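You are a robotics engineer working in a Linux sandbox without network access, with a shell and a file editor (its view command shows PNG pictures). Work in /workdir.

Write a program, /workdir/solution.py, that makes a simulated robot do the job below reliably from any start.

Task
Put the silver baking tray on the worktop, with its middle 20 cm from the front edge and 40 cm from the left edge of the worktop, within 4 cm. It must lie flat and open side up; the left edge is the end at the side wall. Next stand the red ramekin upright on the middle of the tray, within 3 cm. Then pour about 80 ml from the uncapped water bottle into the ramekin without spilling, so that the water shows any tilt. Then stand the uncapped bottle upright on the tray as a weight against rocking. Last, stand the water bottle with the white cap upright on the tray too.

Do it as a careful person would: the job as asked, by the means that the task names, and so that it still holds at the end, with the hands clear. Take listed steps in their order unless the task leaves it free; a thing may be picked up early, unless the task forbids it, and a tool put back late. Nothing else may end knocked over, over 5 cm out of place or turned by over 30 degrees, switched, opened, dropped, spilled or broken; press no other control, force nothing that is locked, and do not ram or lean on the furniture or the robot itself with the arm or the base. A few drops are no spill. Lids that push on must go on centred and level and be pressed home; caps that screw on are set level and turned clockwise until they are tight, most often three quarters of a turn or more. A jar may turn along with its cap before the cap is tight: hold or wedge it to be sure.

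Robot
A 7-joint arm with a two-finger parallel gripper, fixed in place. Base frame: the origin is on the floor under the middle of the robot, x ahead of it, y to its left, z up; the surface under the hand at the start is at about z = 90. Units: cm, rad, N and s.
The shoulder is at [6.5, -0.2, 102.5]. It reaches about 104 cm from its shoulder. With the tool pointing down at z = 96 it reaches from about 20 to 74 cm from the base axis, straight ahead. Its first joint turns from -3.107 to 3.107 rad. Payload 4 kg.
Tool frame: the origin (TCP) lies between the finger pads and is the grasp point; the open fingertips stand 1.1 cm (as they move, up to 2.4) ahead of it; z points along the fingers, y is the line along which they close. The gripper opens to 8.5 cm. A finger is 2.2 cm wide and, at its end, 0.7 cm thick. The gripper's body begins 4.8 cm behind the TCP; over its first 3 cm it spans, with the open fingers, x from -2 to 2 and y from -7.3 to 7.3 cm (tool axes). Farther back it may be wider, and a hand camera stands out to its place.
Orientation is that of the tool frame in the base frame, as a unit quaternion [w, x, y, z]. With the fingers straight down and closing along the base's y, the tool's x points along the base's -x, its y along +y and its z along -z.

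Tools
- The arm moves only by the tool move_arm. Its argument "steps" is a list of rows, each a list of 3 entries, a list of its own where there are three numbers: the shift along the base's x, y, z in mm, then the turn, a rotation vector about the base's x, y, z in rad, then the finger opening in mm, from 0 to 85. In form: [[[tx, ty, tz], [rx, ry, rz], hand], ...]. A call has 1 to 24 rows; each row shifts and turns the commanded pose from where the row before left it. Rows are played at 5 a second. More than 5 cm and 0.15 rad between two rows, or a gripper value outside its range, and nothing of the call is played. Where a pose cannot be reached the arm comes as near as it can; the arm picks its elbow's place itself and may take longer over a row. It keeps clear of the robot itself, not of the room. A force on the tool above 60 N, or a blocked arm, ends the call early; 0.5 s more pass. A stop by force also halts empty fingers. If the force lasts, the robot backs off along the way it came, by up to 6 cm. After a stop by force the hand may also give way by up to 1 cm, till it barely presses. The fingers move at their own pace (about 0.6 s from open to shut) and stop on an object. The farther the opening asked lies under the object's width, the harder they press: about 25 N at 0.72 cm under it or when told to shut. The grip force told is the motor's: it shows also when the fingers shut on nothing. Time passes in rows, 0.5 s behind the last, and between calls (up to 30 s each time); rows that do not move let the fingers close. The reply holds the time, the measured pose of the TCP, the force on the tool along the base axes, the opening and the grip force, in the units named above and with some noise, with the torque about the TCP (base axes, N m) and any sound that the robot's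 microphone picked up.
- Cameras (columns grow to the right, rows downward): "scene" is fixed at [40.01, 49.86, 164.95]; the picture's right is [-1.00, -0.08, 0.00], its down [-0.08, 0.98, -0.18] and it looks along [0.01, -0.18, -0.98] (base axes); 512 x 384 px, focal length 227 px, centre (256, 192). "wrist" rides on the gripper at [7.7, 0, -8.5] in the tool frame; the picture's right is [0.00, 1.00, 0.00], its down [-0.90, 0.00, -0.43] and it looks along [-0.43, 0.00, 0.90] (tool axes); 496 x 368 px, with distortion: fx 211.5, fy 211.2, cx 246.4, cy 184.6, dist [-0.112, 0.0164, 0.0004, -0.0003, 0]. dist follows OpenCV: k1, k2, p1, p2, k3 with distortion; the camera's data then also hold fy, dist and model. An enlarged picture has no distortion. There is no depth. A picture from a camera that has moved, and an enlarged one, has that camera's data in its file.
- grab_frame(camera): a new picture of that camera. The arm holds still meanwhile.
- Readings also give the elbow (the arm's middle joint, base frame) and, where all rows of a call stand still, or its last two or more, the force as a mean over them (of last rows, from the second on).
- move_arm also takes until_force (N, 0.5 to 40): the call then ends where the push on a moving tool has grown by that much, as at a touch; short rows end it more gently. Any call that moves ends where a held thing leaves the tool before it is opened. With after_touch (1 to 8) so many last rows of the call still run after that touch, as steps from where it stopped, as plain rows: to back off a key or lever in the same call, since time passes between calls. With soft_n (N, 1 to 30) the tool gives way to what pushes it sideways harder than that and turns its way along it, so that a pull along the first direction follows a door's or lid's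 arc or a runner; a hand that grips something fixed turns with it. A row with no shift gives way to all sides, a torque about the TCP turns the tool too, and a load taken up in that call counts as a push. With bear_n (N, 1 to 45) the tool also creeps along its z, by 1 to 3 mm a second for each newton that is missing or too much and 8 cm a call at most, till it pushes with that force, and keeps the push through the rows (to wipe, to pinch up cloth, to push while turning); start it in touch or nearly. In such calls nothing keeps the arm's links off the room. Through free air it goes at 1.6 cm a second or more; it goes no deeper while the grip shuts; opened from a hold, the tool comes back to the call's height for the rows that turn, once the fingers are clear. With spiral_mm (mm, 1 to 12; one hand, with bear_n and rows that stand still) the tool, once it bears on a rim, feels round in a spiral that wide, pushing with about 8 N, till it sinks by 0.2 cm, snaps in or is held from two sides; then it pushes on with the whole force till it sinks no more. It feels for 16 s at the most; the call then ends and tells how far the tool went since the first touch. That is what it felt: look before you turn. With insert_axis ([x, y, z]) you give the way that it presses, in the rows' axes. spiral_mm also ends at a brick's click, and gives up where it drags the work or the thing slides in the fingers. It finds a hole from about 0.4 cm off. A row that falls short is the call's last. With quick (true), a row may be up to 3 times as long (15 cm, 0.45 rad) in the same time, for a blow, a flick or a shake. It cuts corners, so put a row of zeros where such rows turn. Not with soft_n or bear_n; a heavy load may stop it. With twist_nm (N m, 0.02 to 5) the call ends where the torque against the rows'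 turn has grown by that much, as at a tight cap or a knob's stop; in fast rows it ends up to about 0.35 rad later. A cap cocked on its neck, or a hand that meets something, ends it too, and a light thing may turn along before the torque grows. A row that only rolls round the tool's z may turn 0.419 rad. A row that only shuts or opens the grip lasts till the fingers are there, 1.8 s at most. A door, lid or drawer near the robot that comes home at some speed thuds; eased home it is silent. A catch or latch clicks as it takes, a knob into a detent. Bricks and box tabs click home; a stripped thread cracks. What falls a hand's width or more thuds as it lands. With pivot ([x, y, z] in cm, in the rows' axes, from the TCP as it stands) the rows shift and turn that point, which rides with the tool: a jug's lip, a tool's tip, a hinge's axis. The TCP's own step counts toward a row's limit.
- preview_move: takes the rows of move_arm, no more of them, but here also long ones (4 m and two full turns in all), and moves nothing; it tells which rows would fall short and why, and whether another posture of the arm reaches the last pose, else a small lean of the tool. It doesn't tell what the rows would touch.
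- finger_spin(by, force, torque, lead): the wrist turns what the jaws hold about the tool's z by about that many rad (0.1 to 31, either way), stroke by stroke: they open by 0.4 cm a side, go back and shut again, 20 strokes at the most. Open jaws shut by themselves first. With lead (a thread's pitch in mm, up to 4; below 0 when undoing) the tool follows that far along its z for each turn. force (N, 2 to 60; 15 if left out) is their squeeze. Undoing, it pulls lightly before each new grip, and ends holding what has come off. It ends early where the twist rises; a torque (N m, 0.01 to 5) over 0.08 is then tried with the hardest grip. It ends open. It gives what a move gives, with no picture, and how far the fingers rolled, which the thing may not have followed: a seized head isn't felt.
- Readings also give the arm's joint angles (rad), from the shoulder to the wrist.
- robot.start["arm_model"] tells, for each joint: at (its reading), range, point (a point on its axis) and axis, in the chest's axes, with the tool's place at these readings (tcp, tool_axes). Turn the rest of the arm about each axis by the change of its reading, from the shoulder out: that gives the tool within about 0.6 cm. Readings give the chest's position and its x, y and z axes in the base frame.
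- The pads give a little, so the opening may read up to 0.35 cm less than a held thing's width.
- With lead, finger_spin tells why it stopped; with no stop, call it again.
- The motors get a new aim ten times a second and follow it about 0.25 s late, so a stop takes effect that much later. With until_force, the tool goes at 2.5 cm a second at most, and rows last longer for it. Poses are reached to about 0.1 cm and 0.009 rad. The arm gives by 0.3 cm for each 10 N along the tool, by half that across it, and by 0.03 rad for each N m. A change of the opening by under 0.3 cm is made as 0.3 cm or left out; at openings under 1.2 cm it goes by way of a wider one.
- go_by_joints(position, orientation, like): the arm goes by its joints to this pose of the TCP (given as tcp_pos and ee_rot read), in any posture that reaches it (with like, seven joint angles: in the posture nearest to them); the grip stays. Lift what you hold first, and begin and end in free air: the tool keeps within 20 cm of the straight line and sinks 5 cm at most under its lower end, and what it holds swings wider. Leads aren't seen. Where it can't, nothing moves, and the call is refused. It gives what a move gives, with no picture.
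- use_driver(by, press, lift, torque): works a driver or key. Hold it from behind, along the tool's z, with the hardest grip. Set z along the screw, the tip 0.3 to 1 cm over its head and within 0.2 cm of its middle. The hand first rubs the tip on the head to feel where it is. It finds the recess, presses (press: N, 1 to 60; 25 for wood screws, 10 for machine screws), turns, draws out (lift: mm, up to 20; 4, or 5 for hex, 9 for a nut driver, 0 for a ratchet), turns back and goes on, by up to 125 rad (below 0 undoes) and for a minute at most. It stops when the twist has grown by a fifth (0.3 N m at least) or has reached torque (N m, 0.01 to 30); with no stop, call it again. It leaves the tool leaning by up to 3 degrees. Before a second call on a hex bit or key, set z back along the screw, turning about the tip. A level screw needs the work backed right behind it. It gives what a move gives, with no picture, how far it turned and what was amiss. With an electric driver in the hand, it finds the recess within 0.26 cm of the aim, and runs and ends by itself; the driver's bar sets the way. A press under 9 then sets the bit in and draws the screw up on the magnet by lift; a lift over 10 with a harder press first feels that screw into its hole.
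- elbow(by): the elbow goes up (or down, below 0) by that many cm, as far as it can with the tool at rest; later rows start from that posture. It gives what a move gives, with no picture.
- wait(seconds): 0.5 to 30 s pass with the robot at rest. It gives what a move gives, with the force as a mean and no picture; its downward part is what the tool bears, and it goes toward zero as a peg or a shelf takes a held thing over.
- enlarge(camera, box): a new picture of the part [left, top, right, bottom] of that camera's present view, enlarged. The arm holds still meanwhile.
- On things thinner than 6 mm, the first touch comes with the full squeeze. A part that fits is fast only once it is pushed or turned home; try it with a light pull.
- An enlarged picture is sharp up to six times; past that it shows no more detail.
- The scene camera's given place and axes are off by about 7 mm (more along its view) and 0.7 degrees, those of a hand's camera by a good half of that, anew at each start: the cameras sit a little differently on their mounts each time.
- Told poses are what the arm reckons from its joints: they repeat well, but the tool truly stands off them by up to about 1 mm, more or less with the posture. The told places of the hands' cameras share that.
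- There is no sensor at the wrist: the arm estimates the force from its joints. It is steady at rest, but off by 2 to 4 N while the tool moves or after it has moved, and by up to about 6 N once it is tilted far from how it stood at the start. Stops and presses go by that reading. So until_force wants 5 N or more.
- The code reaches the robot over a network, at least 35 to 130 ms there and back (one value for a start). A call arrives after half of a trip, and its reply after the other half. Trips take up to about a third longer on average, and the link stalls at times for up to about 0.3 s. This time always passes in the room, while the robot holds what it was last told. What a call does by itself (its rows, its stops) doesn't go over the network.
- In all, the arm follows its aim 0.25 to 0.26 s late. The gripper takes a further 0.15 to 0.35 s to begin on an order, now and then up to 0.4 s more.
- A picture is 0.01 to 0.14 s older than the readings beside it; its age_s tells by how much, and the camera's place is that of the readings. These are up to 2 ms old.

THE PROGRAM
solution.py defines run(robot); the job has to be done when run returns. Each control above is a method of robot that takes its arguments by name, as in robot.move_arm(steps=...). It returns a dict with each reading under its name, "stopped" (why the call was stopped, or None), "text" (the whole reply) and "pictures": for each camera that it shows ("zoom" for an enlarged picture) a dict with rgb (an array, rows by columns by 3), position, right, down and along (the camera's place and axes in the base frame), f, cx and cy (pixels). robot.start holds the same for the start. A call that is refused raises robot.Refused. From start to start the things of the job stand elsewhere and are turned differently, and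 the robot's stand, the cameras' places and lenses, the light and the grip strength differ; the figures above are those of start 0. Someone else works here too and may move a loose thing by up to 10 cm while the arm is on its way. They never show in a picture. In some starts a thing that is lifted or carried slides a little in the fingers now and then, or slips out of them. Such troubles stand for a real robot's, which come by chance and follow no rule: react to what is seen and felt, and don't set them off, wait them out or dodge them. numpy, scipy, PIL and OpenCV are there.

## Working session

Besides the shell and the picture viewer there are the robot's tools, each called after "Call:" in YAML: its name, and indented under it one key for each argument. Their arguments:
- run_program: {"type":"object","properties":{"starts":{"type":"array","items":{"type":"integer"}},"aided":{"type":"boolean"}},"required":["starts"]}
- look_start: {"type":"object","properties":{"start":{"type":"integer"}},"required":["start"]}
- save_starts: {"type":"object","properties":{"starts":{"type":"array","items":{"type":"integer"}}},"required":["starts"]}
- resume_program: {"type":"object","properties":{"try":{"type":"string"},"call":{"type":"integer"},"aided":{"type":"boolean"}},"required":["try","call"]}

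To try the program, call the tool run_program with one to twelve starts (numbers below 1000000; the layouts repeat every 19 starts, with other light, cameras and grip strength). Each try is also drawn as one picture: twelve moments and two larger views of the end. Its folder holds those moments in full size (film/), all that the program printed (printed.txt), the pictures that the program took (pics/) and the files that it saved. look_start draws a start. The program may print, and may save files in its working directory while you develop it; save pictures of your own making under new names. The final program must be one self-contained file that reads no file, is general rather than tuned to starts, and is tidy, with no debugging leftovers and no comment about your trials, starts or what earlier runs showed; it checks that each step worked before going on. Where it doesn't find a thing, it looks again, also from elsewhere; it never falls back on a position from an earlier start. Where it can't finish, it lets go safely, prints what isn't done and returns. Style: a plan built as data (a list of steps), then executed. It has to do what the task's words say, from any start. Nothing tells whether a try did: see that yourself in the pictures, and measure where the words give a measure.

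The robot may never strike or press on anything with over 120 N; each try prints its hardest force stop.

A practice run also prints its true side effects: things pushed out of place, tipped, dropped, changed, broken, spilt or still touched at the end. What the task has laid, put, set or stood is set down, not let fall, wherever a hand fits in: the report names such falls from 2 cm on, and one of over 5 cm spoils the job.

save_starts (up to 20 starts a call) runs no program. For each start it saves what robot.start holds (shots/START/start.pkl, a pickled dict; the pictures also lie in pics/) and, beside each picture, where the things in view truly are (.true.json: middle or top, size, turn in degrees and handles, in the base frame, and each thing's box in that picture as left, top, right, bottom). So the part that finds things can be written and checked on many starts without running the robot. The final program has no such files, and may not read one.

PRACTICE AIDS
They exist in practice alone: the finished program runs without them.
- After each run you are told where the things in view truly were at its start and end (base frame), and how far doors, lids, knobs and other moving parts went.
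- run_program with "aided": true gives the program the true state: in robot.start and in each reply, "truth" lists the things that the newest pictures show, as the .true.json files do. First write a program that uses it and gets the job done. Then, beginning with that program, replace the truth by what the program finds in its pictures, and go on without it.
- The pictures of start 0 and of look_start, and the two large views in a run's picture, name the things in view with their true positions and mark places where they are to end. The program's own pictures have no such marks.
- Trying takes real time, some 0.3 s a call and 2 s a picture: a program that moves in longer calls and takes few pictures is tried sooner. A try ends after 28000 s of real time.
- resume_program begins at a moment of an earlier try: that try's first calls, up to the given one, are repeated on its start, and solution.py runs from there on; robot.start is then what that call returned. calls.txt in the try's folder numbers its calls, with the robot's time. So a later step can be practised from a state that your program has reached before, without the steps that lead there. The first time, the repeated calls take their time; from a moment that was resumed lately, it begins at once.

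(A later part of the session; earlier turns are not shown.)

```bash
cd /workdir; sed -n 420,800p solution.py
```

```text
def find_bottles(views, near, reach, least):
    """The feet of upright bottles that stand at the height of near, the surest first."""
    hues = [cv2.GaussianBlur(label_hue(view), (0, 0), 0.6) for view in views]

    def match(feet, step):
        """The views count the more, the more from the side they see the label."""
        scores = np.array([label_match(view, hue, feet, step) for view, hue in zip(views, hues)])
        sight_lines = np.array([feet + UP * 10.5 - view.position for view in views])
        weights = (length(flat(sight_lines)) / length(sight_lines)) ** 2
        return np.nansum(weights * scores, 0) / (weights * np.where(np.isfinite(scores), 1, 0.5)).sum(0)

    plane = grid(near, reach, 0.7)
    hints = [view.sample(cv2.blur(hue, (5, 5)), plane + UP * 11) > 0.07 for view, hue in zip(views, hues)]
    guesses = plane[ndimage.maximum_filter(np.any(hints, 0), 9)]
    scores = match(guesses, 0.5) if len(guesses) else np.zeros(1)
    fits = []
    while scores.max() > least - 0.15 and len(fits) < 6:
        fits.append(climb(lambda p: match(np.r_[p, near[2]], 0.2), guesses[scores.argmax(), :2], [0.4, 0.4]))
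        scores[length(guesses - guesses[scores.argmax()]) < 5.5] = 0
    feet = []
    for spot, score in sorted(fits, key=lambda fit: -fit[1]):
        if score > least and all(length(spot - foot[:2]) > 5.5 for foot in feet):
            feet.append(np.r_[spot, near[2]])
    return feet


def shoulder_of(view, foot):
    return bottle_face(view, foot, np.arange(13.5, 16.1, 0.25), np.arange(-1.8, 1.9, 0.3)).reshape(-1, 3)


def has_clear_shoulder(views, foot):
    """Above its label a bottle looks greyish, not like the wood behind it."""
    return not any(seen_mean(view.sample(view.red + view.yellow, shoulder_of(view, foot))) > 0.43 for view in views)


def cap_whiteness(views, foot):
    """How much whiter than its shoulder a bottle's top is, in the view where it is least so."""
    top = grid(foot + UP * (BOTTLE_HEIGHT + 0.35), 0.75, 0.25).reshape(-1, 3)
    lifts = []
    for view in views:
        blue = view.light - (view.red + 2 * view.yellow) / 3
        on_top, on_shoulder = (view.sample(blue, points) for points in (top, shoulder_of(view, foot)))
        lifts.append(np.percentile(on_top, 65) - np.percentile(on_shoulder, 35))
    return min((lift for lift in lifts if np.isfinite(lift)), default=np.nan)


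def bottle_edges(capped):
    """The curves that show on a bottle from close by, as arrays indexed [curve, point].

    They hold: height, radius, the wall's slope, the side (for outlines), the angle from the camera (for hoops),
    the sign of the step in paleness (0 if it has none) and the weight.
    """
    def outline(low, high, radius=None, sign=0):
        heights = np.linspace(low, high, 12)
        radii = np.full(12, radius) if radius else np.interp(heights, *BOTTLE_PROFILE.T)
        return [(heights, radii, np.gradient(radii, heights), side, 0, side * sign, 1) for side in (1, -1)]

    def hoop(height, radius, first, last, sign, weight=1):
        return [(height, radius, 0, 0, np.radians(np.linspace(first, last, 12)), sign, weight)]

    body = outline(8.4, 12.6) + outline(13.0, 15.4) + outline(15.5, 17.6)
    label = [hoop(height, 3.08, -55, 55, sign, 2)[0] for height, sign in ((12.65, 1), (12.47, -1), (7.85, -1))]
    ring = hoop(17.9, 1.43, -75, 75, 1)
    cap = outline(18.35, 19.7, 1.62, 1) + hoop(18.35, 1.62, -70, 70, 1) + hoop(19.7, 1.62, 80, 280, 1)
    neck = outline(18.2, 19.3) + hoop(18.1, 1.25, -70, 70, -1) + hoop(18.1, 1.43, 80, 280, 1)
    curves = body + label + ring + (cap if capped else neck)
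    return np.array([np.broadcast_arrays(*curve) for curve in curves]).swapaxes(0, 1)


def displace(foot, axis, slips):
    """A bottle's foot and axis after slips, all in the tool frame.

    A slip is its shoulder's shift along the axis, toward the wrist and along the closing, then its lean and roll.
    """
    back = np.cross(CLOSING, axis)
    axes = turn(np.radians(slips[..., 3:] @ np.array([CLOSING, back]))) @ axis
    return foot + 14 * (axis - axes) + slips[..., :3] @ np.array([axis, back, CLOSING]), axes


class BottleSight:
    """Fits a bottle before or between the fingers to the edges in a view. Places are in the tool frame."""
    STEPS = np.array([0.05, 0.05, 0.05, 1.0, 0.5])      # a just visible change of each entry of a slip

    def __init__(self, view, tool, capped):
        self.view, self.tool, self.edges = view, tool, bottle_edges(capped)
        channels = np.dstack([view.light, 2.5 * np.where(view.light > 3.3, view.red + view.yellow, 0)])
        self.sharp, self.soft = (self.gradients(channels, blur) for blur in (1.0, 1.7))

    @staticmethod
    def gradients(channels, blur):
        """Slopes to the right and downward, scaled by the contrast nearby."""
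        slopes = np.dstack([ndimage.gaussian_filter(channels, (blur, blur, 0), order)
                            for order in ((0, 1, 0), (1, 0, 0))])
        contrast = np.sqrt(cv2.GaussianBlur((slopes ** 2).sum(-1), (0, 0), 12) + 0.02 ** 2)
        return (slopes / contrast[..., None]).astype(np.float32)

    def match(self, gradients, feet, axes):
        heights, radii, slopes, sides, angles, signs, weights = self.edges[..., None]
        feet, axes = feet.reshape(-1, 1, 1, 3), axes.reshape(-1, 1, 1, 3)
        eye = self.tool.to_local(self.view.position) - feet
        rise = (eye * axes).sum(-1, keepdims=True)
        distance = length(eye - rise * axes)[..., None]
        toward = (eye - rise * axes) / distance
        angles = angles + sides * np.arccos(np.clip((radii - slopes * (heights - rise)) / distance, -1, 1))
        points = feet + heights * axes + radii * (np.cos(angles) * toward + np.sin(angles) * np.cross(axes, toward))
        pixels = self.view.project(self.tool.to_room(points)).astype(np.float32)
        run = np.gradient(pixels, axis=2)
        run /= length(run)[..., None] + 1e-6
        seen = cv2.remap(gradients, pixels.reshape(len(feet), -1, 2), None, cv2.INTER_LINEAR, borderValue=[np.nan] * 4)
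        seen = seen.reshape(*pixels.shape[:-1], 4)
        across = seen[..., :2] * run[..., 1:] - seen[..., 2:] * run[..., :1]
        across = (across[:, :, :-2] + across[:, :, 1:-1] + across[:, :, 2:]) / 3
        signs, weights = signs[:, 0], weights[:, 0]
        strength = np.tanh(np.where(signs, signs * (across @ [0.7, -0.7]), length(across)))
        label_edge_on = (heights < 13) & (distance - radii < 0.1 * (rise - heights))    # it then shows as an outline
        strength = np.where(label_edge_on[:, :, 1:-1, 0], 0.2 + 0.3 * np.tanh(length(across)), strength)
        return (weights * np.nan_to_num(strength, nan=0.3)).mean((1, 2)) / weights.mean()

    def refine(self, foot, axis, guess, free):
        """The best slip near the guess, varied in its free entries only, and how well it fits."""
        def filled(values):
            slip = np.zeros(5)
            slip[free] = values
            return slip

        values, quality = climb(lambda values: self.match(self.sharp, *displace(foot, axis, filled(values)))[0],
                                guess[free], self.STEPS[free])
        return filled(values), quality

    def search(self, foot, axis, guesses, free):
        """Refine the most promising guesses; returns the best slip and how well it fits."""
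        scores = np.concatenate([self.match(self.soft, *displace(foot, axis, part))
                                 for part in np.array_split(guesses, len(guesses) // 2000 + 1)])
        fits = []
        for _ in range(8):
            guess = guesses[scores.argmax()]
            scores[(np.abs(guesses - guess) < 4 * self.STEPS).all(1)] = -1
            fits.append(self.refine(foot, axis, guess, free))
        return max(fits, key=lambda fit: fit[1])

    def place(self, foot, axis):
        """Just where a bottle shows that stands about here, as foot and axis; or None."""
        guesses = np.pad(combinations_of((0.7, 0.1), (1.0, 0.1), (0.5, 0.1)), [(0, 0), (0, 2)])
        slip, quality = self.search(foot, axis, guesses, [0, 1, 2, 3, 4])
        return displace(foot, axis, slip) if quality > 0.52 else None

    def slip(self, foot, axis, last_slip, good_fit):
        """How the bottle has slid and turned between the fingers since it showed here, and how well that fits."""
        free = [0, 1, 2, 3]
        near = self.refine(foot, axis, last_slip, free)
        if near[1] > good_fit:
            return near
        guesses = combinations_of((3.0, 0.12), (2.0, 0.1), (0, 1), (20.0, 2.5), (0, 1)) - [2.64, 0, 0, 0, 0]
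        between_pads = np.abs(np.cross(*displace(foot, axis, guesses)) @ CLOSING) < 2.4
        return max(near, self.search(foot, axis, guesses[between_pads], free), key=lambda fit: fit[1])


def ramekin_water(view, foot):
    """The ml in the ramekin, from the waterline on its wall at both sides of the pouring bottle; or None."""
    sides = np.arange(50.0, 120.0, 1.5)
    arc = heading(azimuth_of(np.cross(UP, view.axes[:, 0])) + np.r_[sides, -sides])
    red = redness(view)

    def rim_match(feet):
        middles = feet[..., None, :] + UP * RAMEKIN_HEIGHT
        on, within, beyond = (view.sample(red, middles + (RAMEKIN_RADIUS + out) * arc) for out in (-0.1, -0.45, 0.3))
        return np.nan_to_num(seen_mean(on - np.maximum(within, beyond)))

    guesses = grid(foot, 0.6, 0.1).reshape(-1, 3)
    foot, quality = climb(rim_match, guesses[rim_match(guesses).argmax()], [0.05] * 3)
    heights = np.arange(0.6, 4.0, 0.02)
    warmth = view.sample(2 * view.red + view.yellow, foot + heights[:, None, None] * UP + RAMEKIN_BORE * arc)
    steps = seen_mean(np.clip(ndimage.gaussian_filter1d(warmth, 6, axis=0, order=1) * 15, -0.1, 0.3), least=0.2)
    best = np.nan_to_num(steps).argmax()
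    return np.pi * RAMEKIN_BORE ** 2 * (heights[best] - 0.8) if quality > 0.25 and steps[best] > 0.1 else None


def water_level(view, foot, axis):
    """The water's height in a bottle that is held about upright, from the far edge of its surface; or None."""
    heights = np.arange(9.0, 17.0, 0.02)
    radii = np.interp(heights, *BOTTLE_PROFILE.T) - BOTTLE_WALL
    far_side = heading(azimuth_of(foot - view.position) + np.arange(-70.0, 71.0, 2.0))
    edges = (foot + heights[:, None] * axis)[:, None] + radii[:, None, None] * far_side
    warmer, brighter = (ndimage.gaussian_filter(np.nan_to_num(view.sample(image, edges)), (4, 1.4), order=(1, 0))
                        for image in (2 * view.red + view.yellow, view.light))
    above_label = heights[:, None] > 13.4
    steps = np.percentile(warmer + 0.6 * brighter * above_label, 30, axis=1)
    level = heights[steps.argmax()]
    return level if steps.max() > 1.4 * steps[np.abs(heights - level) > 0.4].max() else None


# ---------------------------------------------------------------- the arm

def subdivide(poses, step, step_rad):
    """The straight way through these poses in small steps, without the first pose."""
    way = []
    for start, end in zip(poses, poses[1:]):
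        shift, twist = end.position - start.position, turn_between(start.axes, end.axes)
        count = int(np.ceil(max(length(shift) / step, length(twist) / step_rad, 1e-6)))
        way += [Pose(start.position + shift * part, turn(twist * part) @ start.axes)
                for part in np.arange(1, count + 1) / count]
    return way


def hand_spheres(opening):
    """Spheres (x, y, z, radius in the tool frame) round fingers, camera and wrist."""
    half = opening / 20
    pairs = [(0, half + 0.4, 0.3, 1.2), (0, half + 0.8, -2.0, 1.4), (0, half / 2 + 3.3, -5.5, 2.0), (8, 2.5, -9.5, 2.8)]
    middle = [(0, 0, -9, 4.3), (0, 0, -14, 4.6), (0, 0, -19, 4.8), (0, 0, -25, 5.0), (0, 0, -31, 6.5)]
    return np.vstack([pairs, np.multiply(pairs, [1, -1, 1, 1]), middle])


def gaps(poses, spheres, obstacles):
    """For each upright cylinder (foot, radius, height), its least gap to spheres that ride with the tool."""
    centres = np.array([pose.to_room(spheres[:, :3]) for pose in poses[:1] + subdivide(poses, 1.5, 0.05)])
    return {name: (np.hypot(np.maximum(length(flat(centres - foot)) - radius, 0),
                            np.maximum(centres[..., 2] - foot[2] - height, 0)) - spheres[:, 3]).min()
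            for name, (foot, radius, height) in obstacles.items()}


class Arm:
    """Moves the tool through poses, and raises Trouble where it does not get there."""

    def __init__(self, robot):
        self.robot = robot
        model, chest = robot.start["arm_model"], np.array(robot.start["chest axes"])
        origin = np.array(robot.start["chest position"])
        self.joint_zero, self.limits = np.array(model["at"]), np.array(model["range"]).T
        self.joint_points = origin + np.array(model["point"]) @ chest
        self.joint_axes = np.array(model["axis"]) @ chest
        self.joint_axes /= length(self.joint_axes)[:, None]
        self.tool_zero = Pose(origin + np.array(model["tcp"]) @ chest, (np.array(model["tool_axes"]) @ chest).T)
        self.opening = OPEN
        self.note(robot.start)

    def note(self, reply):
        self.reading = reply
        w, x, y, z = reply["ee_rot"]
        self.pose = Pose(np.array(reply["tcp_pos"], float), Rotation.from_quat([x, y, z, w]).as_matrix())

    def call(self, control, **arguments):
        try:
            self.note(control(**arguments))
        except self.robot.Refused as refusal:
            raise Trouble(f"the robot refused a move: {refusal}") from refusal

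    def forward(self, joints):
        """The tool's pose at these joint angles, and the joints' points and axes."""
        rotation, shift, points, axes = np.eye(3), np.zeros(3), [], []
        turns = turn(self.joint_axes * (joints - self.joint_zero)[:, None])
        for point, axis, turned in zip(self.joint_points, self.joint_axes, turns):
            points.append(rotation @ point + shift)
            axes.append(rotation @ axis)
            shift, rotation = shift + rotation @ (point - turned @ point), rotation @ turned
        tool = Pose(rotation @ self.tool_zero.position + shift, rotation @ self.tool_zero.axes)
        return tool, np.array(points), np.array(axes)

    def leeway(self, joints):
        """How far a posture is from the joints' limits (rad) or from the robot's own mast (dm)."""
        tool, points, _ = self.forward(joints)
        links = np.vstack([np.linspace(points[3], points[5], 8), np.linspace(points[5], tool.position, 8)])
        from_mast = min(length(links - MAST_HEAD).min() - 11, length(flat(links - MAST_FOOT)).min() - 8)
        return min((joints - self.limits[0]).min(), (self.limits[1] - joints).min(), from_mast / 10)

    def posture(self, pose):
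        """Joint angles with the elbow up for this pose, and their leeway."""
        wrist = pose.to_room(np.array([0, 0, -WRIST_TO_TOOL])) - self.joint_points[1]
        cosine = (wrist @ wrist - UPPER_ARM ** 2 - FOREARM ** 2) / (2 * UPPER_ARM * FOREARM)
        elbow = np.arccos(np.clip(cosine, -1, 0.92))
        shoulder = (np.arctan2(length(wrist[:2]), wrist[2])
                    - np.arctan2(FOREARM * np.sin(elbow), UPPER_ARM + FOREARM * np.cos(elbow)))
        seeds = [np.array([np.radians(azimuth_of(wrist)), shoulder, 0, elbow, roll, 1.3, spin])
                 for roll in (-1.6, -0.8, 0, 0.8, 1.6) for spin in np.arange(-2.5, 2.6, 1)]
        joints = max(seeds, key=lambda seed: np.trace(self.forward(seed)[0].axes.T @ pose.axes))
        freedom = np.diag([1, 1, 0.02, 1, 1, 1, 1])
        for _ in range(40):
            tool, points, axes = self.forward(joints)
            error = np.r_[pose.position - tool.position, 20 * turn_between(tool.axes, pose.axes)]
            if length(error) < 0.05:
                return joints, self.leeway(joints)
            jacobian = np.vstack([np.cross(axes, tool.position - points).T, 20 * axes.T])
            step = freedom @ jacobian.T @ np.linalg.solve(jacobian @ freedom @ jacobian.T + 0.5 * np.eye(6), error)
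            joints = np.clip(joints + step * min(1, 0.3 / np.abs(step).max()), *self.limits)
        return joints, -1.0

    def expect(self, pose):
        if length(pose.position - self.pose.position) > 0.8 or length(turn_between(self.pose.axes, pose.axes)) > 0.05:
            raise Trouble("the arm fell short of its aim")

    def go_by_joints(self, pose):
        x, y, z, w = Rotation.from_matrix(pose.axes).as_quat().tolist()
        self.call(self.robot.go_by_joints, position=pose.position.tolist(), orientation=[w, x, y, z],
                  like=self.posture(pose)[0].tolist())
        self.expect(pose)

    def travel(self, pose):
        """Cross free air; where the robot finds no way, swing out wider."""
        try:
            self.go_by_joints(pose)
        except Trouble:
            middle, twist = (self.pose.position + pose.position) / 2, turn_between(self.pose.axes, pose.axes)
            self.go_by_joints(Pose(middle + 8 * heading(azimuth_of(middle)) + UP * 2, turn(twist / 2) @ self.pose.axes))
            self.go_by_joints(pose)

    def play(self, poses, speed, spin, **stops):
        """Go through the poses at speed (cm/s) and spin (degrees/s); returns why it stopped, if it did."""
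        way = [self.pose] + subdivide([self.pose, *poses], speed / ROWS_A_SECOND, np.radians(spin) / ROWS_A_SECOND)
        rows = [[(10 * (b.position - a.position)).tolist(), turn_between(a.axes, b.axes).tolist(), self.opening]
                for a, b in zip(way, way[1:])]
        for first in range(0, len(rows), ROWS_A_CALL):
            self.call(self.robot.move_arm, steps=rows[first:first + ROWS_A_CALL], **stops)
            if self.reading["stopped"]:
                return self.reading["stopped"]
        return None

    def follow(self, *poses, speed=15.0, spin=30.0):
        stopped = self.play(poses, speed, spin)
        if stopped:
            raise Trouble(stopped)
        self.expect(poses[-1])

    def feel(self, pose, force):
        """Go slowly toward the pose; tells whether the tool met something on the way."""
        return self.play([pose], 1.2, 10.0, until_force=force) is not None

    def grip(self, opening):
        """Ask for this opening (mm); returns the fingers' gap (cm) and force (N)."""
        self.opening = float(opening)
        self.call(self.robot.move_arm, steps=[[[0, 0, 0], [0, 0, 0], self.opening]] * 5)
        return self.reading["finger_gap"], self.reading["grasp_force"]

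    @property
    def holds_something(self):
        return self.reading["grasp_force"] > 3 and self.reading["finger_gap"] > 0.3

    def wait(self, seconds):
        self.call(self.robot.wait, seconds=seconds)


# ---------------------------------------------------------------- water

SLICE = 0.02
SLICE_HEIGHTS = np.arange(0.15, BOTTLE_HEIGHT, SLICE)
SLICE_RADII = np.interp(SLICE_HEIGHTS, *BOTTLE_PROFILE.T) - BOTTLE_WALL
HEAD = 0.45     # a steady stream runs while the water stands this high over the lip
RUN_ON = 8.0    # ml that still run out while the bottle tilts back


def volume_at(level):
    """The ml in an upright bottle that is filled to this height."""
    return float(np.interp(level, SLICE_HEIGHTS, np.cumsum(np.pi * SLICE_RADII ** 2) * SLICE))


def kept_at(tilt):
    """The ml that stay in the bottle at this tilt."""
    t = np.radians(tilt)
    surface = ((BOTTLE_HEIGHT - SLICE_HEIGHTS) * np.cos(t) + HEAD) / np.sin(t) - SLICE_RADII[-1]
    fill = np.clip(surface / SLICE_RADII, -1, 1)
    return float((SLICE_RADII ** 2 * (np.arccos(-fill) + fill * np.sqrt(1 - fill ** 2))).sum() * SLICE)


@dataclass
class Water:
    """What is known of the water, in ml."""
    gauged: float                   # in the bottle before any was poured; None if its level did not show
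    poured: float = 0.0
    waterline_error: float = 0.0    # by how much the ramekin's waterline has read too high
    tilt_error: float = 0.0         # how many degrees more than reckoned the bottle has needed

    @property
    def full(self):
        return self.gauged or volume_at(BOTTLE_HEIGHT)

    def tilt_for(self, poured):
        """The tilt at which so much has run out of the bottle."""
        tilts = np.arange(20.0, 95.0)
        return np.interp(poured, [self.full - kept_at(tilt) for tilt in tilts], tilts) + self.tilt_error

    def reckon(self, tilt, waterline, left):
        """Go by the ramekin's waterline, unless both the bottle's tilt and what is left in it say otherwise."""
        by_tilt = max(self.full - kept_at(tilt - self.tilt_error) + RUN_ON, self.poured)
```

```bash
cd /workdir; sed -n 800,1180p solution.py
```

```text
        by_tilt = max(self.full - kept_at(tilt - self.tilt_error) + RUN_ON, self.poured)
        by_gauge = self.gauged - left if self.gauged and left else waterline
        self.poured = max(np.median([ml for ml in (by_tilt, waterline, by_gauge) if ml is not None]), self.poured)
        if waterline is not None:
            self.waterline_error += waterline - self.poured
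        if by_tilt > self.poured:
            self.tilt_error += tilt - self.tilt_for(self.poured - RUN_ON)


# ---------------------------------------------------------------- the workplace

class Scene:
    """Where the worktop and the things on it were last seen."""

    def __init__(self):
        self.inward = self.along = self.front = self.left = None
        self.tray = self.tray_azimuth = None
        self.feet = {}          # of the ramekin and the bottles, by name
        self.views = []

    def set_front_edge(self, inward, front):
        self.inward, self.along, self.front = inward, np.cross(inward, UP), front

    def point(self, along, inward, height=0.0):
        """The point so far to the robot's right, behind the front edge and above the worktop."""
        return self.along * along + self.inward * (self.front + inward) + UP * (WORKTOP + height)

    @property
    def tray_goal(self):
        return self.point(self.left + TRAY_FROM_LEFT, TRAY_FROM_FRONT)

    def set_tray(self, middle, azimuth):
        """Keeps the long side's direction that points to the right."""
        self.tray = middle
        self.tray_azimuth = azimuth_of(heading(azimuth) * np.sign(heading(azimuth) @ self.along))

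    def tray_point(self, along, across):
        """A point of the tray's floor."""
        shift = along * heading(self.tray_azimuth) + across * heading(self.tray_azimuth + 90)
        return self.tray + shift + UP * TRAY_FLOOR

    def within_rim(self, points):
        """How far points lie within the tray's outer edge; below 0 outside of it."""
        along, across = ((points - self.tray) @ heading(self.tray_azimuth + a) for a in (0, 90))
        return np.minimum(TRAY_LENGTH / 2 - np.abs(along), TRAY_WIDTH / 2 - np.abs(across))

    def grounded(self, point):
        return flat(point) + UP * (WORKTOP + TRAY_FLOOR * (self.within_rim(point) > 2.0))

    def rests_on_rim(self, ramekin):
        return abs(self.within_rim(ramekin) - 0.6) < RAMEKIN_RADIUS

    def obstacles(self, *but):
        return {name: (foot, *size_of(name)) for name, foot in self.feet.items() if name not in but}

    def locate(self, views):
        """Find all the things in these views; returns what is missing, or None."""
        middle = self.point(10, 15)
        tray = find_tray(views, middle, 50)
        if tray is None:
            return "the tray"
        self.set_tray(*tray)
        ramekin = find_ramekin(views, middle, 55, rise=TRAY_HEIGHT)
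        if ramekin is None:
            return "the ramekin"
        ramekin[2] = max(ramekin[2], WORKTOP + 1.0) if self.rests_on_rim(ramekin) else self.grounded(ramekin)[2]
        bottles = [self.grounded(foot) for foot in find_bottles(views, middle, 55, least=0.36)
                   if length(flat(foot)) < REACH and has_clear_shoulder(views, foot)][:2]
        caps = np.array([cap_whiteness(views, foot) for foot in bottles])
        if len(bottles) != 2 or not (caps.max() > 0.4 and caps.max() - caps.min() > 0.2):
            return "the two bottles"
        self.feet = {RAMEKIN: ramekin, UNCAPPED: bottles[caps.argmin()], CAPPED: bottles[caps.argmax()]}
        self.views = views
        return None

    def confirm(self, name, view):
        """Look closely at a thing; it must stand about where it was seen before."""
        foot = self.feet[name]
        found = [find_ramekin([view], foot, 4)] if name == RAMEKIN else find_bottles([view], foot, 4, least=0.3)
        found = [place for place in found if place is not None and length(place - foot) < 2.0]
        if not found:
            raise Trouble(f"the {name} is no longer where it was")
        self.feet[name] = found[0]

    def standing_room(self, name, near):
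        """The nearest place at which a thing stands clear of the others, the tray's rim and the front edge."""
        radius = size_of(name)[0]
        spots = grid(near, 15, 0.5).reshape(-1, 3)
        free = np.abs(self.within_rim(spots) - 0.9) > radius + 1.4
        free &= spots @ self.inward > self.front + radius
        for foot, other_radius, _ in self.obstacles(name).values():
            free &= length(flat(spots - foot)) > radius + other_radius + 1.5
        return spots[np.where(free, length(spots - near), np.inf).argmin()] if free.any() else near

    def spots_aside(self, name):
        """Places of bare worktop out of the tray's way, the best first: near the thing and far from the others."""
        plane = grid(flat(self.feet[name]) + UP * WORKTOP, 36, 1.0)
        wood = np.nan_to_num([view.sample(woodness(view), plane) for view in self.views]).max(0) > 0.6
        from_here = length(flat(plane - self.feet[name]))
        from_others = np.min([length(flat(plane - foot)) for foot, _, _ in self.obstacles(name).values()], 0)
        free = ndimage.minimum_filter(wood | (from_here < size_of(name)[0] + 1), 9)
        free &= (plane - self.tray_goal) @ self.along > TRAY_LENGTH / 2 + 7
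        free &= (self.within_rim(plane) < -7) & (plane @ self.inward > self.front + 6)
        free &= (from_here > 3) & (from_others > 10)
        cost = from_here - 1.5 * np.minimum(from_others, 20)
        spots, cost = (values[::3, ::3][free[::3, ::3]] for values in (plane, cost))
        return list(spots[np.argsort(cost)][:20])


def size_of(name):
    """A thing's radius and height."""
    return (RAMEKIN_RADIUS, RAMEKIN_HEIGHT) if name == RAMEKIN else (BOTTLE_RADIUS, BOTTLE_HEIGHT + 0.4)


@dataclass
class Load:
    """A thing in the fingers. Its foot and axis are in the tool frame."""
    name: str
    gripped: tuple          # foot and axis as the fingers shut
    seen: tuple             # the same as the picture showed them then; None for the ramekin
    way: list               # (foot, azimuth) of the places it was carried through
    slip: np.ndarray = field(default_factory=lambda: np.zeros(5))
    fit: float = 1.0        # how well that slip fitted the last picture

    @property
    def foot(self):
        return displace(*self.gripped, self.slip)[0]

    @property
    def axis(self):
        return displace(*self.gripped, self.slip)[1]

    @property
    def has_slid_far(self):
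        return (np.abs(self.slip[[0, 1, 3]]) > [2.0, 1.2, 8.0]).any()

    @property
    def spheres(self):
        heights = [2] if self.name == RAMEKIN else range(2, 19, 4)
        return np.array([[*(self.foot + height * self.axis), size_of(self.name)[0]] for height in heights])

    def pose(self, foot, azimuth, tilt=0.0):
        """The tool's pose that puts the thing's foot here."""
        forward, _, down = self.axis * [1, 1, -1]
        axes = tool_axes(azimuth, np.degrees(np.arctan2(down, forward)) + tilt)
        return Pose(foot - axes @ self.foot, axes)


# ---------------------------------------------------------------- the robot at work

# Lookouts: to the robot's right, behind the front edge, above the worktop, turned to the left, pitch
FROM_ABOVE = (2, 3, 37, 0, 64)
FROM_THE_RIGHT = (34, -17, 28, 15, 28)
FROM_ELSEWHERE = [(42, -3, 28, 43, 32), (20, 3, 36, -10, 58), (-8, 16, 32, -10, 66), (24, -8, 32, 15, 42)]
TO_THE_LEFT = [(-13, 9, 32, 65, 58), (-20, 16, 30, 50, 58), (-32, 10, 30, 80, 55)]


def side_azimuths(point, off_radial=60):
    """Directions for a level hand at this point; the arm reaches best across its own radius."""
    return azimuth_of(point) + off_radial + np.array([0, -7, 7, -14, 14, -22, 22, -30, 30, -40])


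class Job:
    """What the robot knows, what it holds and what it can do."""

    def __init__(self, robot):
        self.robot, self.arm, self.camera, self.scene = robot, Arm(robot), Camera(), Scene()
        self.first_view = View(robot.start["pictures"]["wrist"], self.camera)
        lens, tool = self.first_view.told, self.arm.pose
        self.tool_from_lens = Pose(lens.to_local(tool.position), lens.axes.T @ tool.axes)
        self.load = self.water = None
        self.way_out = []           # poses by which the empty hand backs away from a thing

    # ---- looking

    def look(self, mask_hand=True):
        return View(self.robot.grab_frame(camera="wrist")["pictures"]["wrist"], self.camera, mask_hand)

    def look_at_bottle(self, name):
        view, mount = self.look(mask_hand=False), self.tool_from_lens
        return BottleSight(view, Pose(view.told.to_room(mount.position), view.told.axes @ mount.axes), name == CAPPED)

    def look_past_the_mouth(self):
        """The upper middle of the picture, enlarged: it shows the ramekin while the bottle pours."""
        height, width = self.first_view.light.shape
        reply = self.robot.enlarge(camera="wrist", box=[width // 4, 0, width * 3 // 4, height // 2])
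        return View(reply["pictures"]["zoom"], self.camera, mask_hand=False)

    def views_from(self, poses):
        for pose in poses:
            try:
                self.arm.travel(pose)
            except Trouble as trouble:
                print("Skipped a view:", trouble)
            else:
                yield self.look()

    def lookouts(self, *places):
        facing = azimuth_of(self.scene.inward)
        return [Pose(self.scene.point(*place[:3]), tool_axes(facing + place[3], place[4])) for place in places]

    def clear_the_mast(self):
        """Swing out from under the robot's mast, which stands to its left, and rise above the bottles."""
        start = self.arm.pose
        ahead = length(flat(start.position)) * heading(min(azimuth_of(start.position), 45))
        heights = start.position[2], max(start.position[2], SAFE_HEIGHT + 4)
        self.arm.play([Pose(ahead + UP * height, start.axes) for height in heights], 15, 30)

    def find_worktop(self):
        """Find the front edge, then the left one; the same views serve to calibrate the camera."""
        scene, views = self.scene, [self.first_view]
        middle = flat(self.arm.pose.position) + UP * WORKTOP
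        balance_colours(self.camera, views)
        around = self.views_from(Pose(32 * heading(a) + UP * (WORKTOP + 36), tool_axes(a, 62))
                                 for a in azimuth_of(middle) + np.array([0, 35, -35, 70, -70]))
        while not (edge := find_front_edge(views, middle)):
            if (view := next(around, None)) is None:
                raise Trouble("the worktop's front edge is not in sight")
            views.append(view)
            balance_colours(self.camera, views)
        scene.set_front_edge(*edge)
        middle = scene.point(0, 15)
        views += self.views_from(self.lookouts(FROM_THE_RIGHT, FROM_ABOVE))
        for view in self.views_from(self.lookouts(*TO_THE_LEFT)):
            views.append(view)
            balance_colours(self.camera, views)
            calibrate(self.camera, views, middle)
            overhead = [v for v in views if (v.position - scene.point(0, 0)) @ scene.inward > 0]
            scene.set_front_edge(*(find_front_edge(overhead, middle) or edge))
            scene.left = find_left_edge(overhead, middle, scene.inward, scene.front)
            if scene.left is not None:
                return
        raise Trouble("the worktop's left edge is not in sight")

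    def survey(self):
        """Find the things afresh, from more places until all of them are seen."""
        views, missing = [], "anything"
        for view in self.views_from(self.lookouts(FROM_ABOVE, FROM_THE_RIGHT, *FROM_ELSEWHERE)):
            views = views[-2:] + [view]
            if len(views) > 1 and (missing := self.scene.locate(views)) is None:
                return
        raise Trouble(f"could not find {missing}")

    # ---- choosing a way

    def easiest(self, options, what):
        """The first choice with the most room for hand and joints.

        An option is a choice and the sweeps it takes, each as (poses, spheres, obstacles).
        """
        best, best_ease, in_the_way = None, 0, []
        for choice, *sweeps in options:
            room, nearest = min(((gap, name) for sweep in sweeps for name, gap in gaps(*sweep).items()),
                                default=(np.inf, None))
            ease = min(room / 3.0, 1)
            if ease < 0.1:
                in_the_way.append(nearest)
            elif ease > best_ease:
                tested = [pose for poses, _, _ in sweeps for pose in poses[::len(poses) // 4 + 1] + poses[-1:]]
                ease *= np.clip(min(self.arm.posture(pose)[1] for pose in tested) / 0.3, 0, 1)
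                if ease > best_ease:
                    best, best_ease = choice, ease
            if best_ease == 1:
                break
        if best is None:
            raise Blocked(f"there is no room to {what}", max(in_the_way, key=in_the_way.count, default=None))
        return best

    def perch(self, pose):
        """A pose at safe height over this one; drawn in if it is out of reach there, or aside if near the mast."""
        toward_robot = -heading(azimuth_of(pose.position))
        shifts = [distance * way for distance in (0, 5, 10, 15) for way in (toward_robot, np.cross(UP, toward_robot))]
        perches = [Pose(flat(pose.position) + shift + UP * SAFE_HEIGHT, pose.axes) for shift in shifts[1:]]
        return next((above for above in perches if self.arm.posture(above)[1] > 0.1), perches[0])

    def from_above(self, grip):
        """The way out from a grip on a wall."""
        return [grip.moved(UP * 9), self.perch(grip)]

    def from_the_side(self, grip):
        """The way out from a grip on a bottle: straight back, then up."""
        azimuth = azimuth_of(grip.axes[:, 2])
        back = grip.moved(-12 * heading(azimuth) + UP)
        return [grip.moved(-6 * heading(azimuth)), back,
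                Pose(flat(back.position) + UP * SAFE_HEIGHT, tool_axes(azimuth, 32))]

    def way_out_from(self, name, grip):
        return self.from_above(grip) if name == RAMEKIN else self.from_the_side(grip)

    def withdraw(self):
        """Open the fingers and take the hand away to a safe height."""
        arm, way = self.arm, self.way_out
        self.load, self.way_out = None, []
        if not way:
            return
        arm.grip(OPEN if arm.opening > HALF_OPEN else HALF_OPEN)
        try:
            arm.follow(way[0], speed=7)
            arm.opening = OPEN
            arm.follow(*way[1:])
        except Trouble as trouble:
            print("Leaving straight upward:", trouble)
            arm.opening = OPEN
            arm.play([Pose(flat(arm.pose.position) + UP * SAFE_HEIGHT, arm.pose.axes)], 7, 10)

    # ---- gripping by a wall from above: tray and ramekin

    def hover(self, grip, height):
        self.way_out = self.from_above(grip)
        self.arm.opening = HALF_OPEN
        self.arm.follow(grip.moved(UP * height), speed=12)

    def pinch(self, grip, thickness):
        """Come down astride a thin wall and shut the fingers on it."""
        self.hover(grip, 4.5)
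        if self.arm.play([grip], 2.5, 10.0, until_force=10):
            raise Trouble("the fingers met something on their way down")
        gap, _ = self.arm.grip(0)
        if not thickness[0] < gap < thickness[1]:
            raise Trouble("the fingers did not shut on the wall")

    def slide_tray(self):
        """Pinch the front rim and slide the tray to its place: held there, it cannot be lifted flat."""
        scene, arm = self.scene, self.arm

        def rim_pose(middle, azimuth, offset):
            grip = middle + offset * heading(azimuth) - (TRAY_WIDTH / 2 - 0.5) * heading(azimuth + 90) + UP * 3.0
            return Pose(grip, tool_axes(azimuth + 180, 90))

        def options():
            square, shift = azimuth_of(scene.along), scene.tray_goal - scene.tray
            riding = [name for name, foot in scene.feet.items() if scene.within_rim(foot) > 2.0]
            for offset in (0, -4, 4, -8):
                grip = rim_pose(scene.tray, scene.tray_azimuth, offset)
                reach = [grip, *self.from_above(grip)], hand_spheres(HALF_OPEN), scene.obstacles()
                rim = grip.to_local(scene.tray + UP + tray_outline(scene.tray_azimuth, -0.3))
                spheres = np.vstack([np.c_[rim, np.full(len(rim), 0.5)], hand_spheres(0)])
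                for first in (scene.along * (shift @ scene.along), shift / 2, scene.inward * (shift @ scene.inward)):
                    way = [grip, *(rim_pose(scene.tray + part, square, offset) for part in (first, shift))]
                    yield way, reach, (way, spheres, scene.obstacles(*riding))

        arm.travel(self.perch(rim_pose(scene.tray, scene.tray_azimuth, 0)))
        seen = find_tray([self.look()], scene.tray, 3)
        if seen is None or length(seen[0] - scene.tray) > 2.0:
            raise Trouble("the tray is no longer where it was")
        scene.set_tray(*seen)
        grip, *way = self.easiest(options(), "slide the tray")
        self.hover(grip, 9)
        self.pinch(grip, (0.5, 1.8))
        try:
            arm.follow(*(pose.moved(UP * 0.3) for pose in (grip, *way)), way[-1], speed=7, spin=12)
        finally:
            self.way_out = self.from_above(arm.pose)
        self.withdraw()
        self.clear_the_mast()

    def take_ramekin(self):
        scene = self.scene

        def wall_pose(azimuth, side):
            axes = tool_axes(azimuth, 90)
            return Pose(scene.feet[RAMEKIN] + side * (RAMEKIN_RADIUS - 0.3) * axes[:, 1] + UP * 3.8, axes)

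        def options():
            for swing in (90, 60, 120, 30, 0, -30, -60, -90):
                for side in (-1, 1):
                    choice = azimuth_of(scene.inward) + swing, side
                    grip = wall_pose(*choice)
                    yield choice, ([grip, *self.from_above(grip)], hand_spheres(HALF_OPEN), scene.obstacles(RAMEKIN))

        azimuth, side = self.easiest(options(), "grip the ramekin")
        self.arm.travel(self.perch(wall_pose(azimuth, side)))
        for height in (9, 4.5):
            scene.confirm(RAMEKIN, self.look())
            self.hover(wall_pose(azimuth, side), height)
        scene.confirm(RAMEKIN, self.look())
        self.pinch(wall_pose(azimuth, side), (0.4, 1.4))
        if not scene.rests_on_rim(scene.feet[RAMEKIN]):     # one that lay askew has shifted in the pinch
            scene.confirm(RAMEKIN, self.look())
        self.lift(RAMEKIN, azimuth, None)
```

```bash
cd /workdir; sed -n 1180,1542p solution.py
```

```text
    # ---- gripping from the side: bottles

    def take_bottle(self, name):
        """Come up to a bottle in short steps, looking after each whether it still stands there."""
        scene, arm = self.scene, self.arm
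        lens = tool_axes(0.0, BOTTLE_GRIP_PITCH) @ self.tool_from_lens.to_local(self.camera.shift)
        short = np.clip(6.5 + lens[0], 0.0, 0.8)    # from 6.5 cm on, the camera has a fair view of the label

        def before_grip(azimuth, distance):
            return Pose(scene.feet[name] + UP * BOTTLE_GRIP_HEIGHT - (short + distance) * heading(azimuth),
                        tool_axes(azimuth, BOTTLE_GRIP_PITCH))

        def options():
            for choice in side_azimuths(scene.feet[name]):
                grip = before_grip(choice, 0)
                yield choice, ([grip, *self.from_the_side(grip)], hand_spheres(OPEN), scene.obstacles(name))

        azimuth = self.easiest(options(), f"grip the {name}")
        arm.travel(self.from_the_side(before_grip(azimuth, 0))[-1])
        scene.confirm(name, self.look())
        self.way_out = self.from_the_side(before_grip(azimuth, 0))[-2:]
        arm.follow(self.way_out[0], speed=12)
        for distance in (9.0, 6.0, 4.0):
            scene.confirm(name, self.look())
            arm.follow(before_grip(azimuth, distance), speed=8)
        for distance in (2.0, 0.0):
            self.pin_bottle(name)
            arm.follow(before_grip(azimuth, distance), speed=6)
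        self.pin_bottle(name)
        self.squeeze_bottle()
        self.lift(name, azimuth, self.pin_bottle(name))

    def pin_bottle(self, name):
        """The foot and axis that a bottle shows which stands close before the fingers or between them."""
        sight = self.look_at_bottle(name)
        seen = sight.place(sight.tool.to_local(self.scene.feet[name]), UP @ sight.tool.axes)
        if seen is None:
            raise Trouble(f"the {name} is no longer before the fingers")
        return seen

    def squeeze_bottle(self):
        """Find the opening that holds the bottle firmly and does not crush it."""
        opening = 57.0
        for _ in range(TRIES):
            gap, force = self.arm.grip(opening)
            if not 5.4 < gap < 6.6:
                break
            if abs(force - BOTTLE_GRIP_FORCE) < 3:
                return
            self.arm.grip(opening + 5)      # the fingers make no small steps
            opening += (force - BOTTLE_GRIP_FORCE) / 3.8
        raise Trouble("the fingers got no firm hold of the bottle")

    def check_hold(self, hurry=False):
        """See how the bottle sits in the fingers now, and allow for it from here on; returns the sight.

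        In a hurry it is searched for at length only where it fits clearly worse than at the last look.
        """
        load = self.load
        sight = self.look_at_bottle(load.name)
        slip, fit = sight.slip(*load.seen, load.slip, np.clip(load.fit - 0.08, 0.47, 0.6) if hurry else 0.6)
        if fit < 0.45 or not self.arm.holds_something:
            raise HoldLost(f"the {load.name} is not where it should be in the fingers")
        load.slip, load.fit = slip, fit
        return sight

    # ---- carrying

    def take(self, name):
        if self.load is None and name == RAMEKIN:
            self.take_ramekin()
        elif self.load is None:
            self.take_bottle(name)
        elif self.load.name != name:
            raise Trouble(f"the hand still holds the {self.load.name}")

    def lift(self, name, azimuth, seen):
        foot, tool = self.scene.feet[name], self.arm.pose
        centred = [1, 1, 1] if name == RAMEKIN else [1, 0, 1]
        raised = flat(foot) + UP * (WORKTOP + LIFT)
        self.load = Load(name, (tool.to_local(foot) * centred, UP @ tool.axes), seen, [(raised, azimuth)])
        self.carry_to(raised, azimuth)
        if self.load.has_slid_far:
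            raise Trouble(f"the {name} slid in the fingers as it was lifted")

    def carry_options(self, foot, azimuth, *then):
        """Ways to bring the load's foot over this place, straight or round by one side, with sweeps to follow."""
        load, (start, start_azimuth) = self.load, self.load.way[-1]
        end = flat(foot) + UP * (WORKTOP + LIFT)
        spheres = np.vstack([hand_spheres(self.arm.opening), load.spheres])
        sideways = heading(azimuth_of(end - start) + 90)
        for detour in (0, 5, -5, 10, -10, 15, -15):
            way = [((start + end) / 2 + detour * sideways, (start_azimuth + azimuth) / 2), (end, azimuth)]
            poses = [load.pose(*place) for place in load.way[-1:] + way]
            yield way, (poses, spheres, self.scene.obstacles(load.name)), *then

    def carry_to(self, foot, azimuth):
        """Take the load there. A bottle goes in short legs; one that slid down is stood down or raised again."""
        load, arm = self.load, self.arm
        if load.name == RAMEKIN:
            arm.follow(load.pose(foot, azimuth), speed=8, spin=20)
            return
        for _ in range(20):
            here, aim = arm.pose.to_room(load.foot), load.pose(foot, azimuth)
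            if length(foot - here) < 0.7 and length(turn_between(aim.axes, arm.pose.axes)) < 0.04:
                return
            facing = azimuth_of(arm.pose.axes[:, 2])
            part = 0.0 if here[2] < foot[2] - 1.0 else 1 / np.ceil(length(foot - here) / 9 + 1e-6)
            leg = flat(here + part * (foot - here)) + UP * foot[2]
            arm.follow(load.pose(leg, facing + part * ((azimuth - facing + 180) % 360 - 180)), speed=8, spin=20)
            try:
                self.check_hold()
            except HoldLost:
                arm.follow(arm.pose.moved(UP * 2.0), speed=5)   # a bottle that drags sits askew in the fingers
                self.check_hold()
            if load.has_slid_far and self.can_stand_here():
                raise HoldLost(f"the {load.name} has slid far in the fingers")
        raise HoldLost(f"the {load.name} keeps sliding in the fingers")

    def can_stand_here(self):
        """Whether the load hangs upright over free worktop, with a free way out for the hand."""
        load, tool, scene = self.load, self.arm.pose, self.scene
        here = tool.to_room(load.foot)
        way_out = [tool, *self.way_out_from(load.name, tool)]
        return (length(flat(tool.axes @ load.axis)) < 0.07 and scene.within_rim(here) < 0
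                and length(scene.standing_room(load.name, here) - here) < 0.5
                and min(gaps(way_out, hand_spheres(OPEN), scene.obstacles(load.name)).values()) > 0.3)

    def carry(self, way):
        for place in way:
            self.carry_to(*place)
            self.load.way.append(place)

    def set_down(self):
        """Lower the load straight down till it stands, and take the hand away."""
        load, arm = self.load, self.arm
        foot = self.scene.grounded(arm.pose.to_room(load.foot))
        down = arm.pose.moved(foot - arm.pose.to_room(load.foot))
        for force in (6, 8, 10):
            before = arm.pose.position[2]
            touched = arm.feel(down.moved(-UP * 1.5), force)
            if not touched or arm.pose.position[2] < down.position[2] + 0.5 or before - arm.pose.position[2] < 0.4:
                break
        self.scene.feet[load.name] = foot
        self.way_out = self.way_out_from(load.name, arm.pose)
        self.withdraw()

    def bring(self, name, spots):
        """Stand a thing on the first of these spots that can be reached with ease."""
        self.take(name)
        load, hand = self.load, hand_spheres(HALF_OPEN if name == RAMEKIN else OPEN)

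        def options():
            for spot in spots:
                for azimuth in [load.way[-1][1]] if name == RAMEKIN else side_azimuths(spot):
                    down = load.pose(spot, azimuth)
                    leave = [down, *self.way_out_from(name, down)], hand, self.scene.obstacles(name)
                    yield from self.carry_options(spot, azimuth, leave)

        self.carry(self.easiest(options(), f"set down the {name}"))
        self.set_down()

    def set_aside(self, name):
        self.bring(name, self.scene.spots_aside(name))

    def let_go(self, trouble):
        """Take the load back the way it came or, if it is not held well, stand it down close by."""
        load, arm = self.load, self.arm
        if load is None:
            self.withdraw()
        elif not arm.holds_something:
            self.way_out = self.way_out_from(load.name, arm.pose)
            self.withdraw()
        elif isinstance(trouble, HoldLost):
            here = arm.pose.to_room(load.foot)
            arm.play([arm.pose.moved(self.scene.standing_room(load.name, here) - here)], 5, 10)
            self.set_down()
        else:
            try:
                self.carry(load.way[::-1])
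            except Trouble as more_trouble:
                self.let_go(HoldLost(more_trouble))
            else:
                self.set_down()

    # ---- pouring

    def pouring_pose(self, azimuth, tilt):
        """The lip comes over the ramekin as the bottle tilts, as low as the bottle's side allows."""
        ramekin, ahead, t = self.scene.feet[RAMEKIN], heading(azimuth), np.radians(tilt)
        axis, under = ahead * np.sin(t) + UP * np.cos(t), ahead * np.cos(t) - UP * np.sin(t)
        side = SLICE_HEIGHTS[:, None] * axis + (SLICE_RADII[:, None] + 0.2) * under
        foot = -(np.interp(tilt, [0, 55], [10.0, 0.7]) + side[-1] @ ahead)
        over_tray = WORKTOP + np.interp(tilt, [0, 40], [LIFT, TRAY_HEIGHT + 0.6])
        over_ramekin = ramekin[2] + RAMEKIN_HEIGHT + 0.8
        floor = np.interp(foot + side @ ahead + RAMEKIN_RADIUS, [-2.5, -0.7], [over_tray, over_ramekin])
        return self.load.pose(flat(ramekin) + foot * ahead + UP * (floor - side[:, 2]).max(), azimuth, tilt)

    def present_tilt(self, azimuth):
        axis = self.arm.pose.axes @ self.load.axis
        return np.degrees(np.arctan2(axis @ heading(azimuth), axis[2]))

    def tilt_to(self, azimuth, end, rate):
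        """Tilt the bottle at this rate (degrees/s)."""
        start = self.present_tilt(azimuth)
        tilts = np.linspace(start, end, int(abs(end - start) / rate * ROWS_A_SECOND) + 2)[1:]
        self.arm.follow(*(self.pouring_pose(azimuth, tilt) for tilt in tilts), speed=12, spin=35)

    def gauge(self):
        """The ml in the bottle, which is held upright; None if its level does not show clearly."""
        self.arm.wait(1.5)
        sight = self.check_hold()
        foot, axis = displace(*self.load.seen, self.load.slip)
        level = water_level(sight.view, sight.tool.to_room(foot), sight.tool.axes @ axis)
        return None if level is None or self.load.has_slid_far else volume_at(level)

    def aim_at_ramekin(self, azimuth):
        """Tilt about halfway, from where the ramekin shows through the bottle, and see that it stands there."""
        for tilt in (45, 41):
            self.tilt_to(azimuth, tilt, 20)
            self.check_hold()
            seen = find_far_rim(self.look_past_the_mouth(), self.scene.feet[RAMEKIN])
            if seen is not None:
                self.scene.feet[RAMEKIN] = seen
                return
        raise Trouble("the ramekin is not under the bottle's mouth")

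    def pour_in_steps(self, azimuth):
        """Keep a stream running till the waterline or the tilt says enough; returns the two.

        The waterline is None where it did not show at the end, though the bottle's level says that water ran.
        The stream starts at once, for a trickle would creep back along the bottle and drip beside the ramekin.
        """
        water = self.water
        aim = waterline = water.poured
        steepest, most, seen = 0.0, WATER_ML, None
        self.tilt_to(azimuth, max(water.tilt_for(aim) - 8, self.present_tilt(azimuth)), 15)
        self.check_hold()
        while waterline < WATER_ML - 6 and aim < most:
            aim += np.clip((WATER_ML - max(waterline, aim - 15)) / 3, 6, 9)
            self.tilt_to(azimuth, water.tilt_for(aim), 15)
            self.check_hold(hurry=True)
            steepest = max(steepest, self.present_tilt(azimuth))
            seen = ramekin_water(self.look_past_the_mouth(), self.scene.feet[RAMEKIN])
            if seen is None:
                most = WATER_ML - RUN_ON
            else:
                most, waterline = WATER_ML + 4, max(seen - water.waterline_error, water.poured)
        return steepest, None if seen is None and water.gauged else waterline

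    def pour_once(self, azimuth):
        in_bottle = self.gauge()
        if self.load.has_slid_far:
            raise Trouble("the bottle has slid too far to pour from it")
        self.water = self.water or Water(in_bottle)
        try:
            self.aim_at_ramekin(azimuth)
            tilt, waterline = self.pour_in_steps(azimuth)
        finally:
            self.tilt_to(azimuth, min(self.present_tilt(azimuth), 55), 20)
            self.arm.wait(1)
            self.tilt_to(azimuth, 0, 20)
        self.water.reckon(tilt, waterline, self.gauge())
        print(f"The ramekin holds about {self.water.poured:.0f} ml")

    def pour(self):
        scene = self.scene
        self.take(UNCAPPED)

        def options():
            for azimuth in side_azimuths(scene.feet[RAMEKIN], 52):
                poses = [self.pouring_pose(azimuth, tilt) for tilt in range(0, 90, 12)]
                tilting = poses, hand_spheres(self.arm.opening), scene.obstacles(UNCAPPED, RAMEKIN)
                yield from self.carry_options(poses[0].to_room(self.load.foot), azimuth, tilting)

        way = self.easiest(options(), "pour")
        self.carry(way)
        for _ in range(TRIES):
            self.pour_once(way[-1][1])
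            if enough_water(self):
                return
        raise Trouble("too little water came out")


# ---------------------------------------------------------------- the plan

def tray_in_place(job):
    """A tray that bears something is moved again only where it is well off."""
    scene = job.scene
    laden = any(scene.within_rim(foot) > 2.0 for foot in scene.feet.values())
    return length(scene.tray - scene.tray_goal) < (3.2 if laden else 2.0)


def ramekin_in_place(job):
    """The same goes for a ramekin with water in it."""
    return length(flat(job.scene.feet[RAMEKIN] - job.scene.tray)) < (2.5 if job.water else 1.6)


def enough_water(job):
    return job.water is not None and job.water.poured > WATER_ML - 9


def stand_on_tray(name, *spots):
    """The spots are given along and across the tray from its middle, the best one first."""
    return lambda job: job.bring(name, [job.scene.tray_point(*spot) for spot in spots])


def stands_on_tray(name):
    return lambda job: job.load is None and job.scene.within_rim(job.scene.feet[name]) > 4.0


@dataclass
class Step:
    words: str
    do: callable
    done: callable


PLAN = [
    Step("put the tray in its place", Job.slide_tray, tray_in_place),
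    Step("stand the ramekin on the middle of the tray", stand_on_tray(RAMEKIN, (0, 0)), ramekin_in_place),
    Step(f"pour {WATER_ML:.0f} ml into the ramekin", Job.pour, enough_water),
    Step("stand the uncapped bottle on the tray",
         stand_on_tray(UNCAPPED, (11.5, 6), (-11.5, -5), (-11.5, 5), (11.5, -6)), stands_on_tray(UNCAPPED)),
    Step("stand the capped bottle on the tray",
         stand_on_tray(CAPPED, (12, -6), (-11.5, -5), (11.5, 6), (-11.5, 5)), stands_on_tray(CAPPED)),
]


def attempt(job, words, do):
    """Do one thing. After trouble, get the hand free again and return the trouble."""
    try:
        do(job)
    except Trouble as trouble:
        print(f"Could not yet {words}: {trouble}")
        job.let_go(trouble)
        return trouble
    return None


def run(robot):
    """Do the first step that is not done, look again, and so on till all of them hold."""
    job, undone, tries = Job(robot), PLAN, {step.words: 0 for step in PLAN}
    try:
        job.clear_the_mast()
        job.find_worktop()
        while True:
            if job.load is None:
                job.survey()
            undone = [step for step in PLAN if not step.done(job)]
            if not undone or tries[undone[0].words] == TRIES:
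                break
            tries[undone[0].words] += 1
            trouble = attempt(job, undone[0].words, undone[0].do)
            if isinstance(trouble, Blocked) and trouble.by and job.scene.within_rim(job.scene.feet[trouble.by]) < 4.0:
                attempt(job, f"set the {trouble.by} aside", lambda _: job.set_aside(trouble.by))
    except Trouble as trouble:
        print("Giving up:", trouble)
    if job.load is not None:
        job.let_go(None)
    for step in undone:
        print("Not done:", step.words)
```

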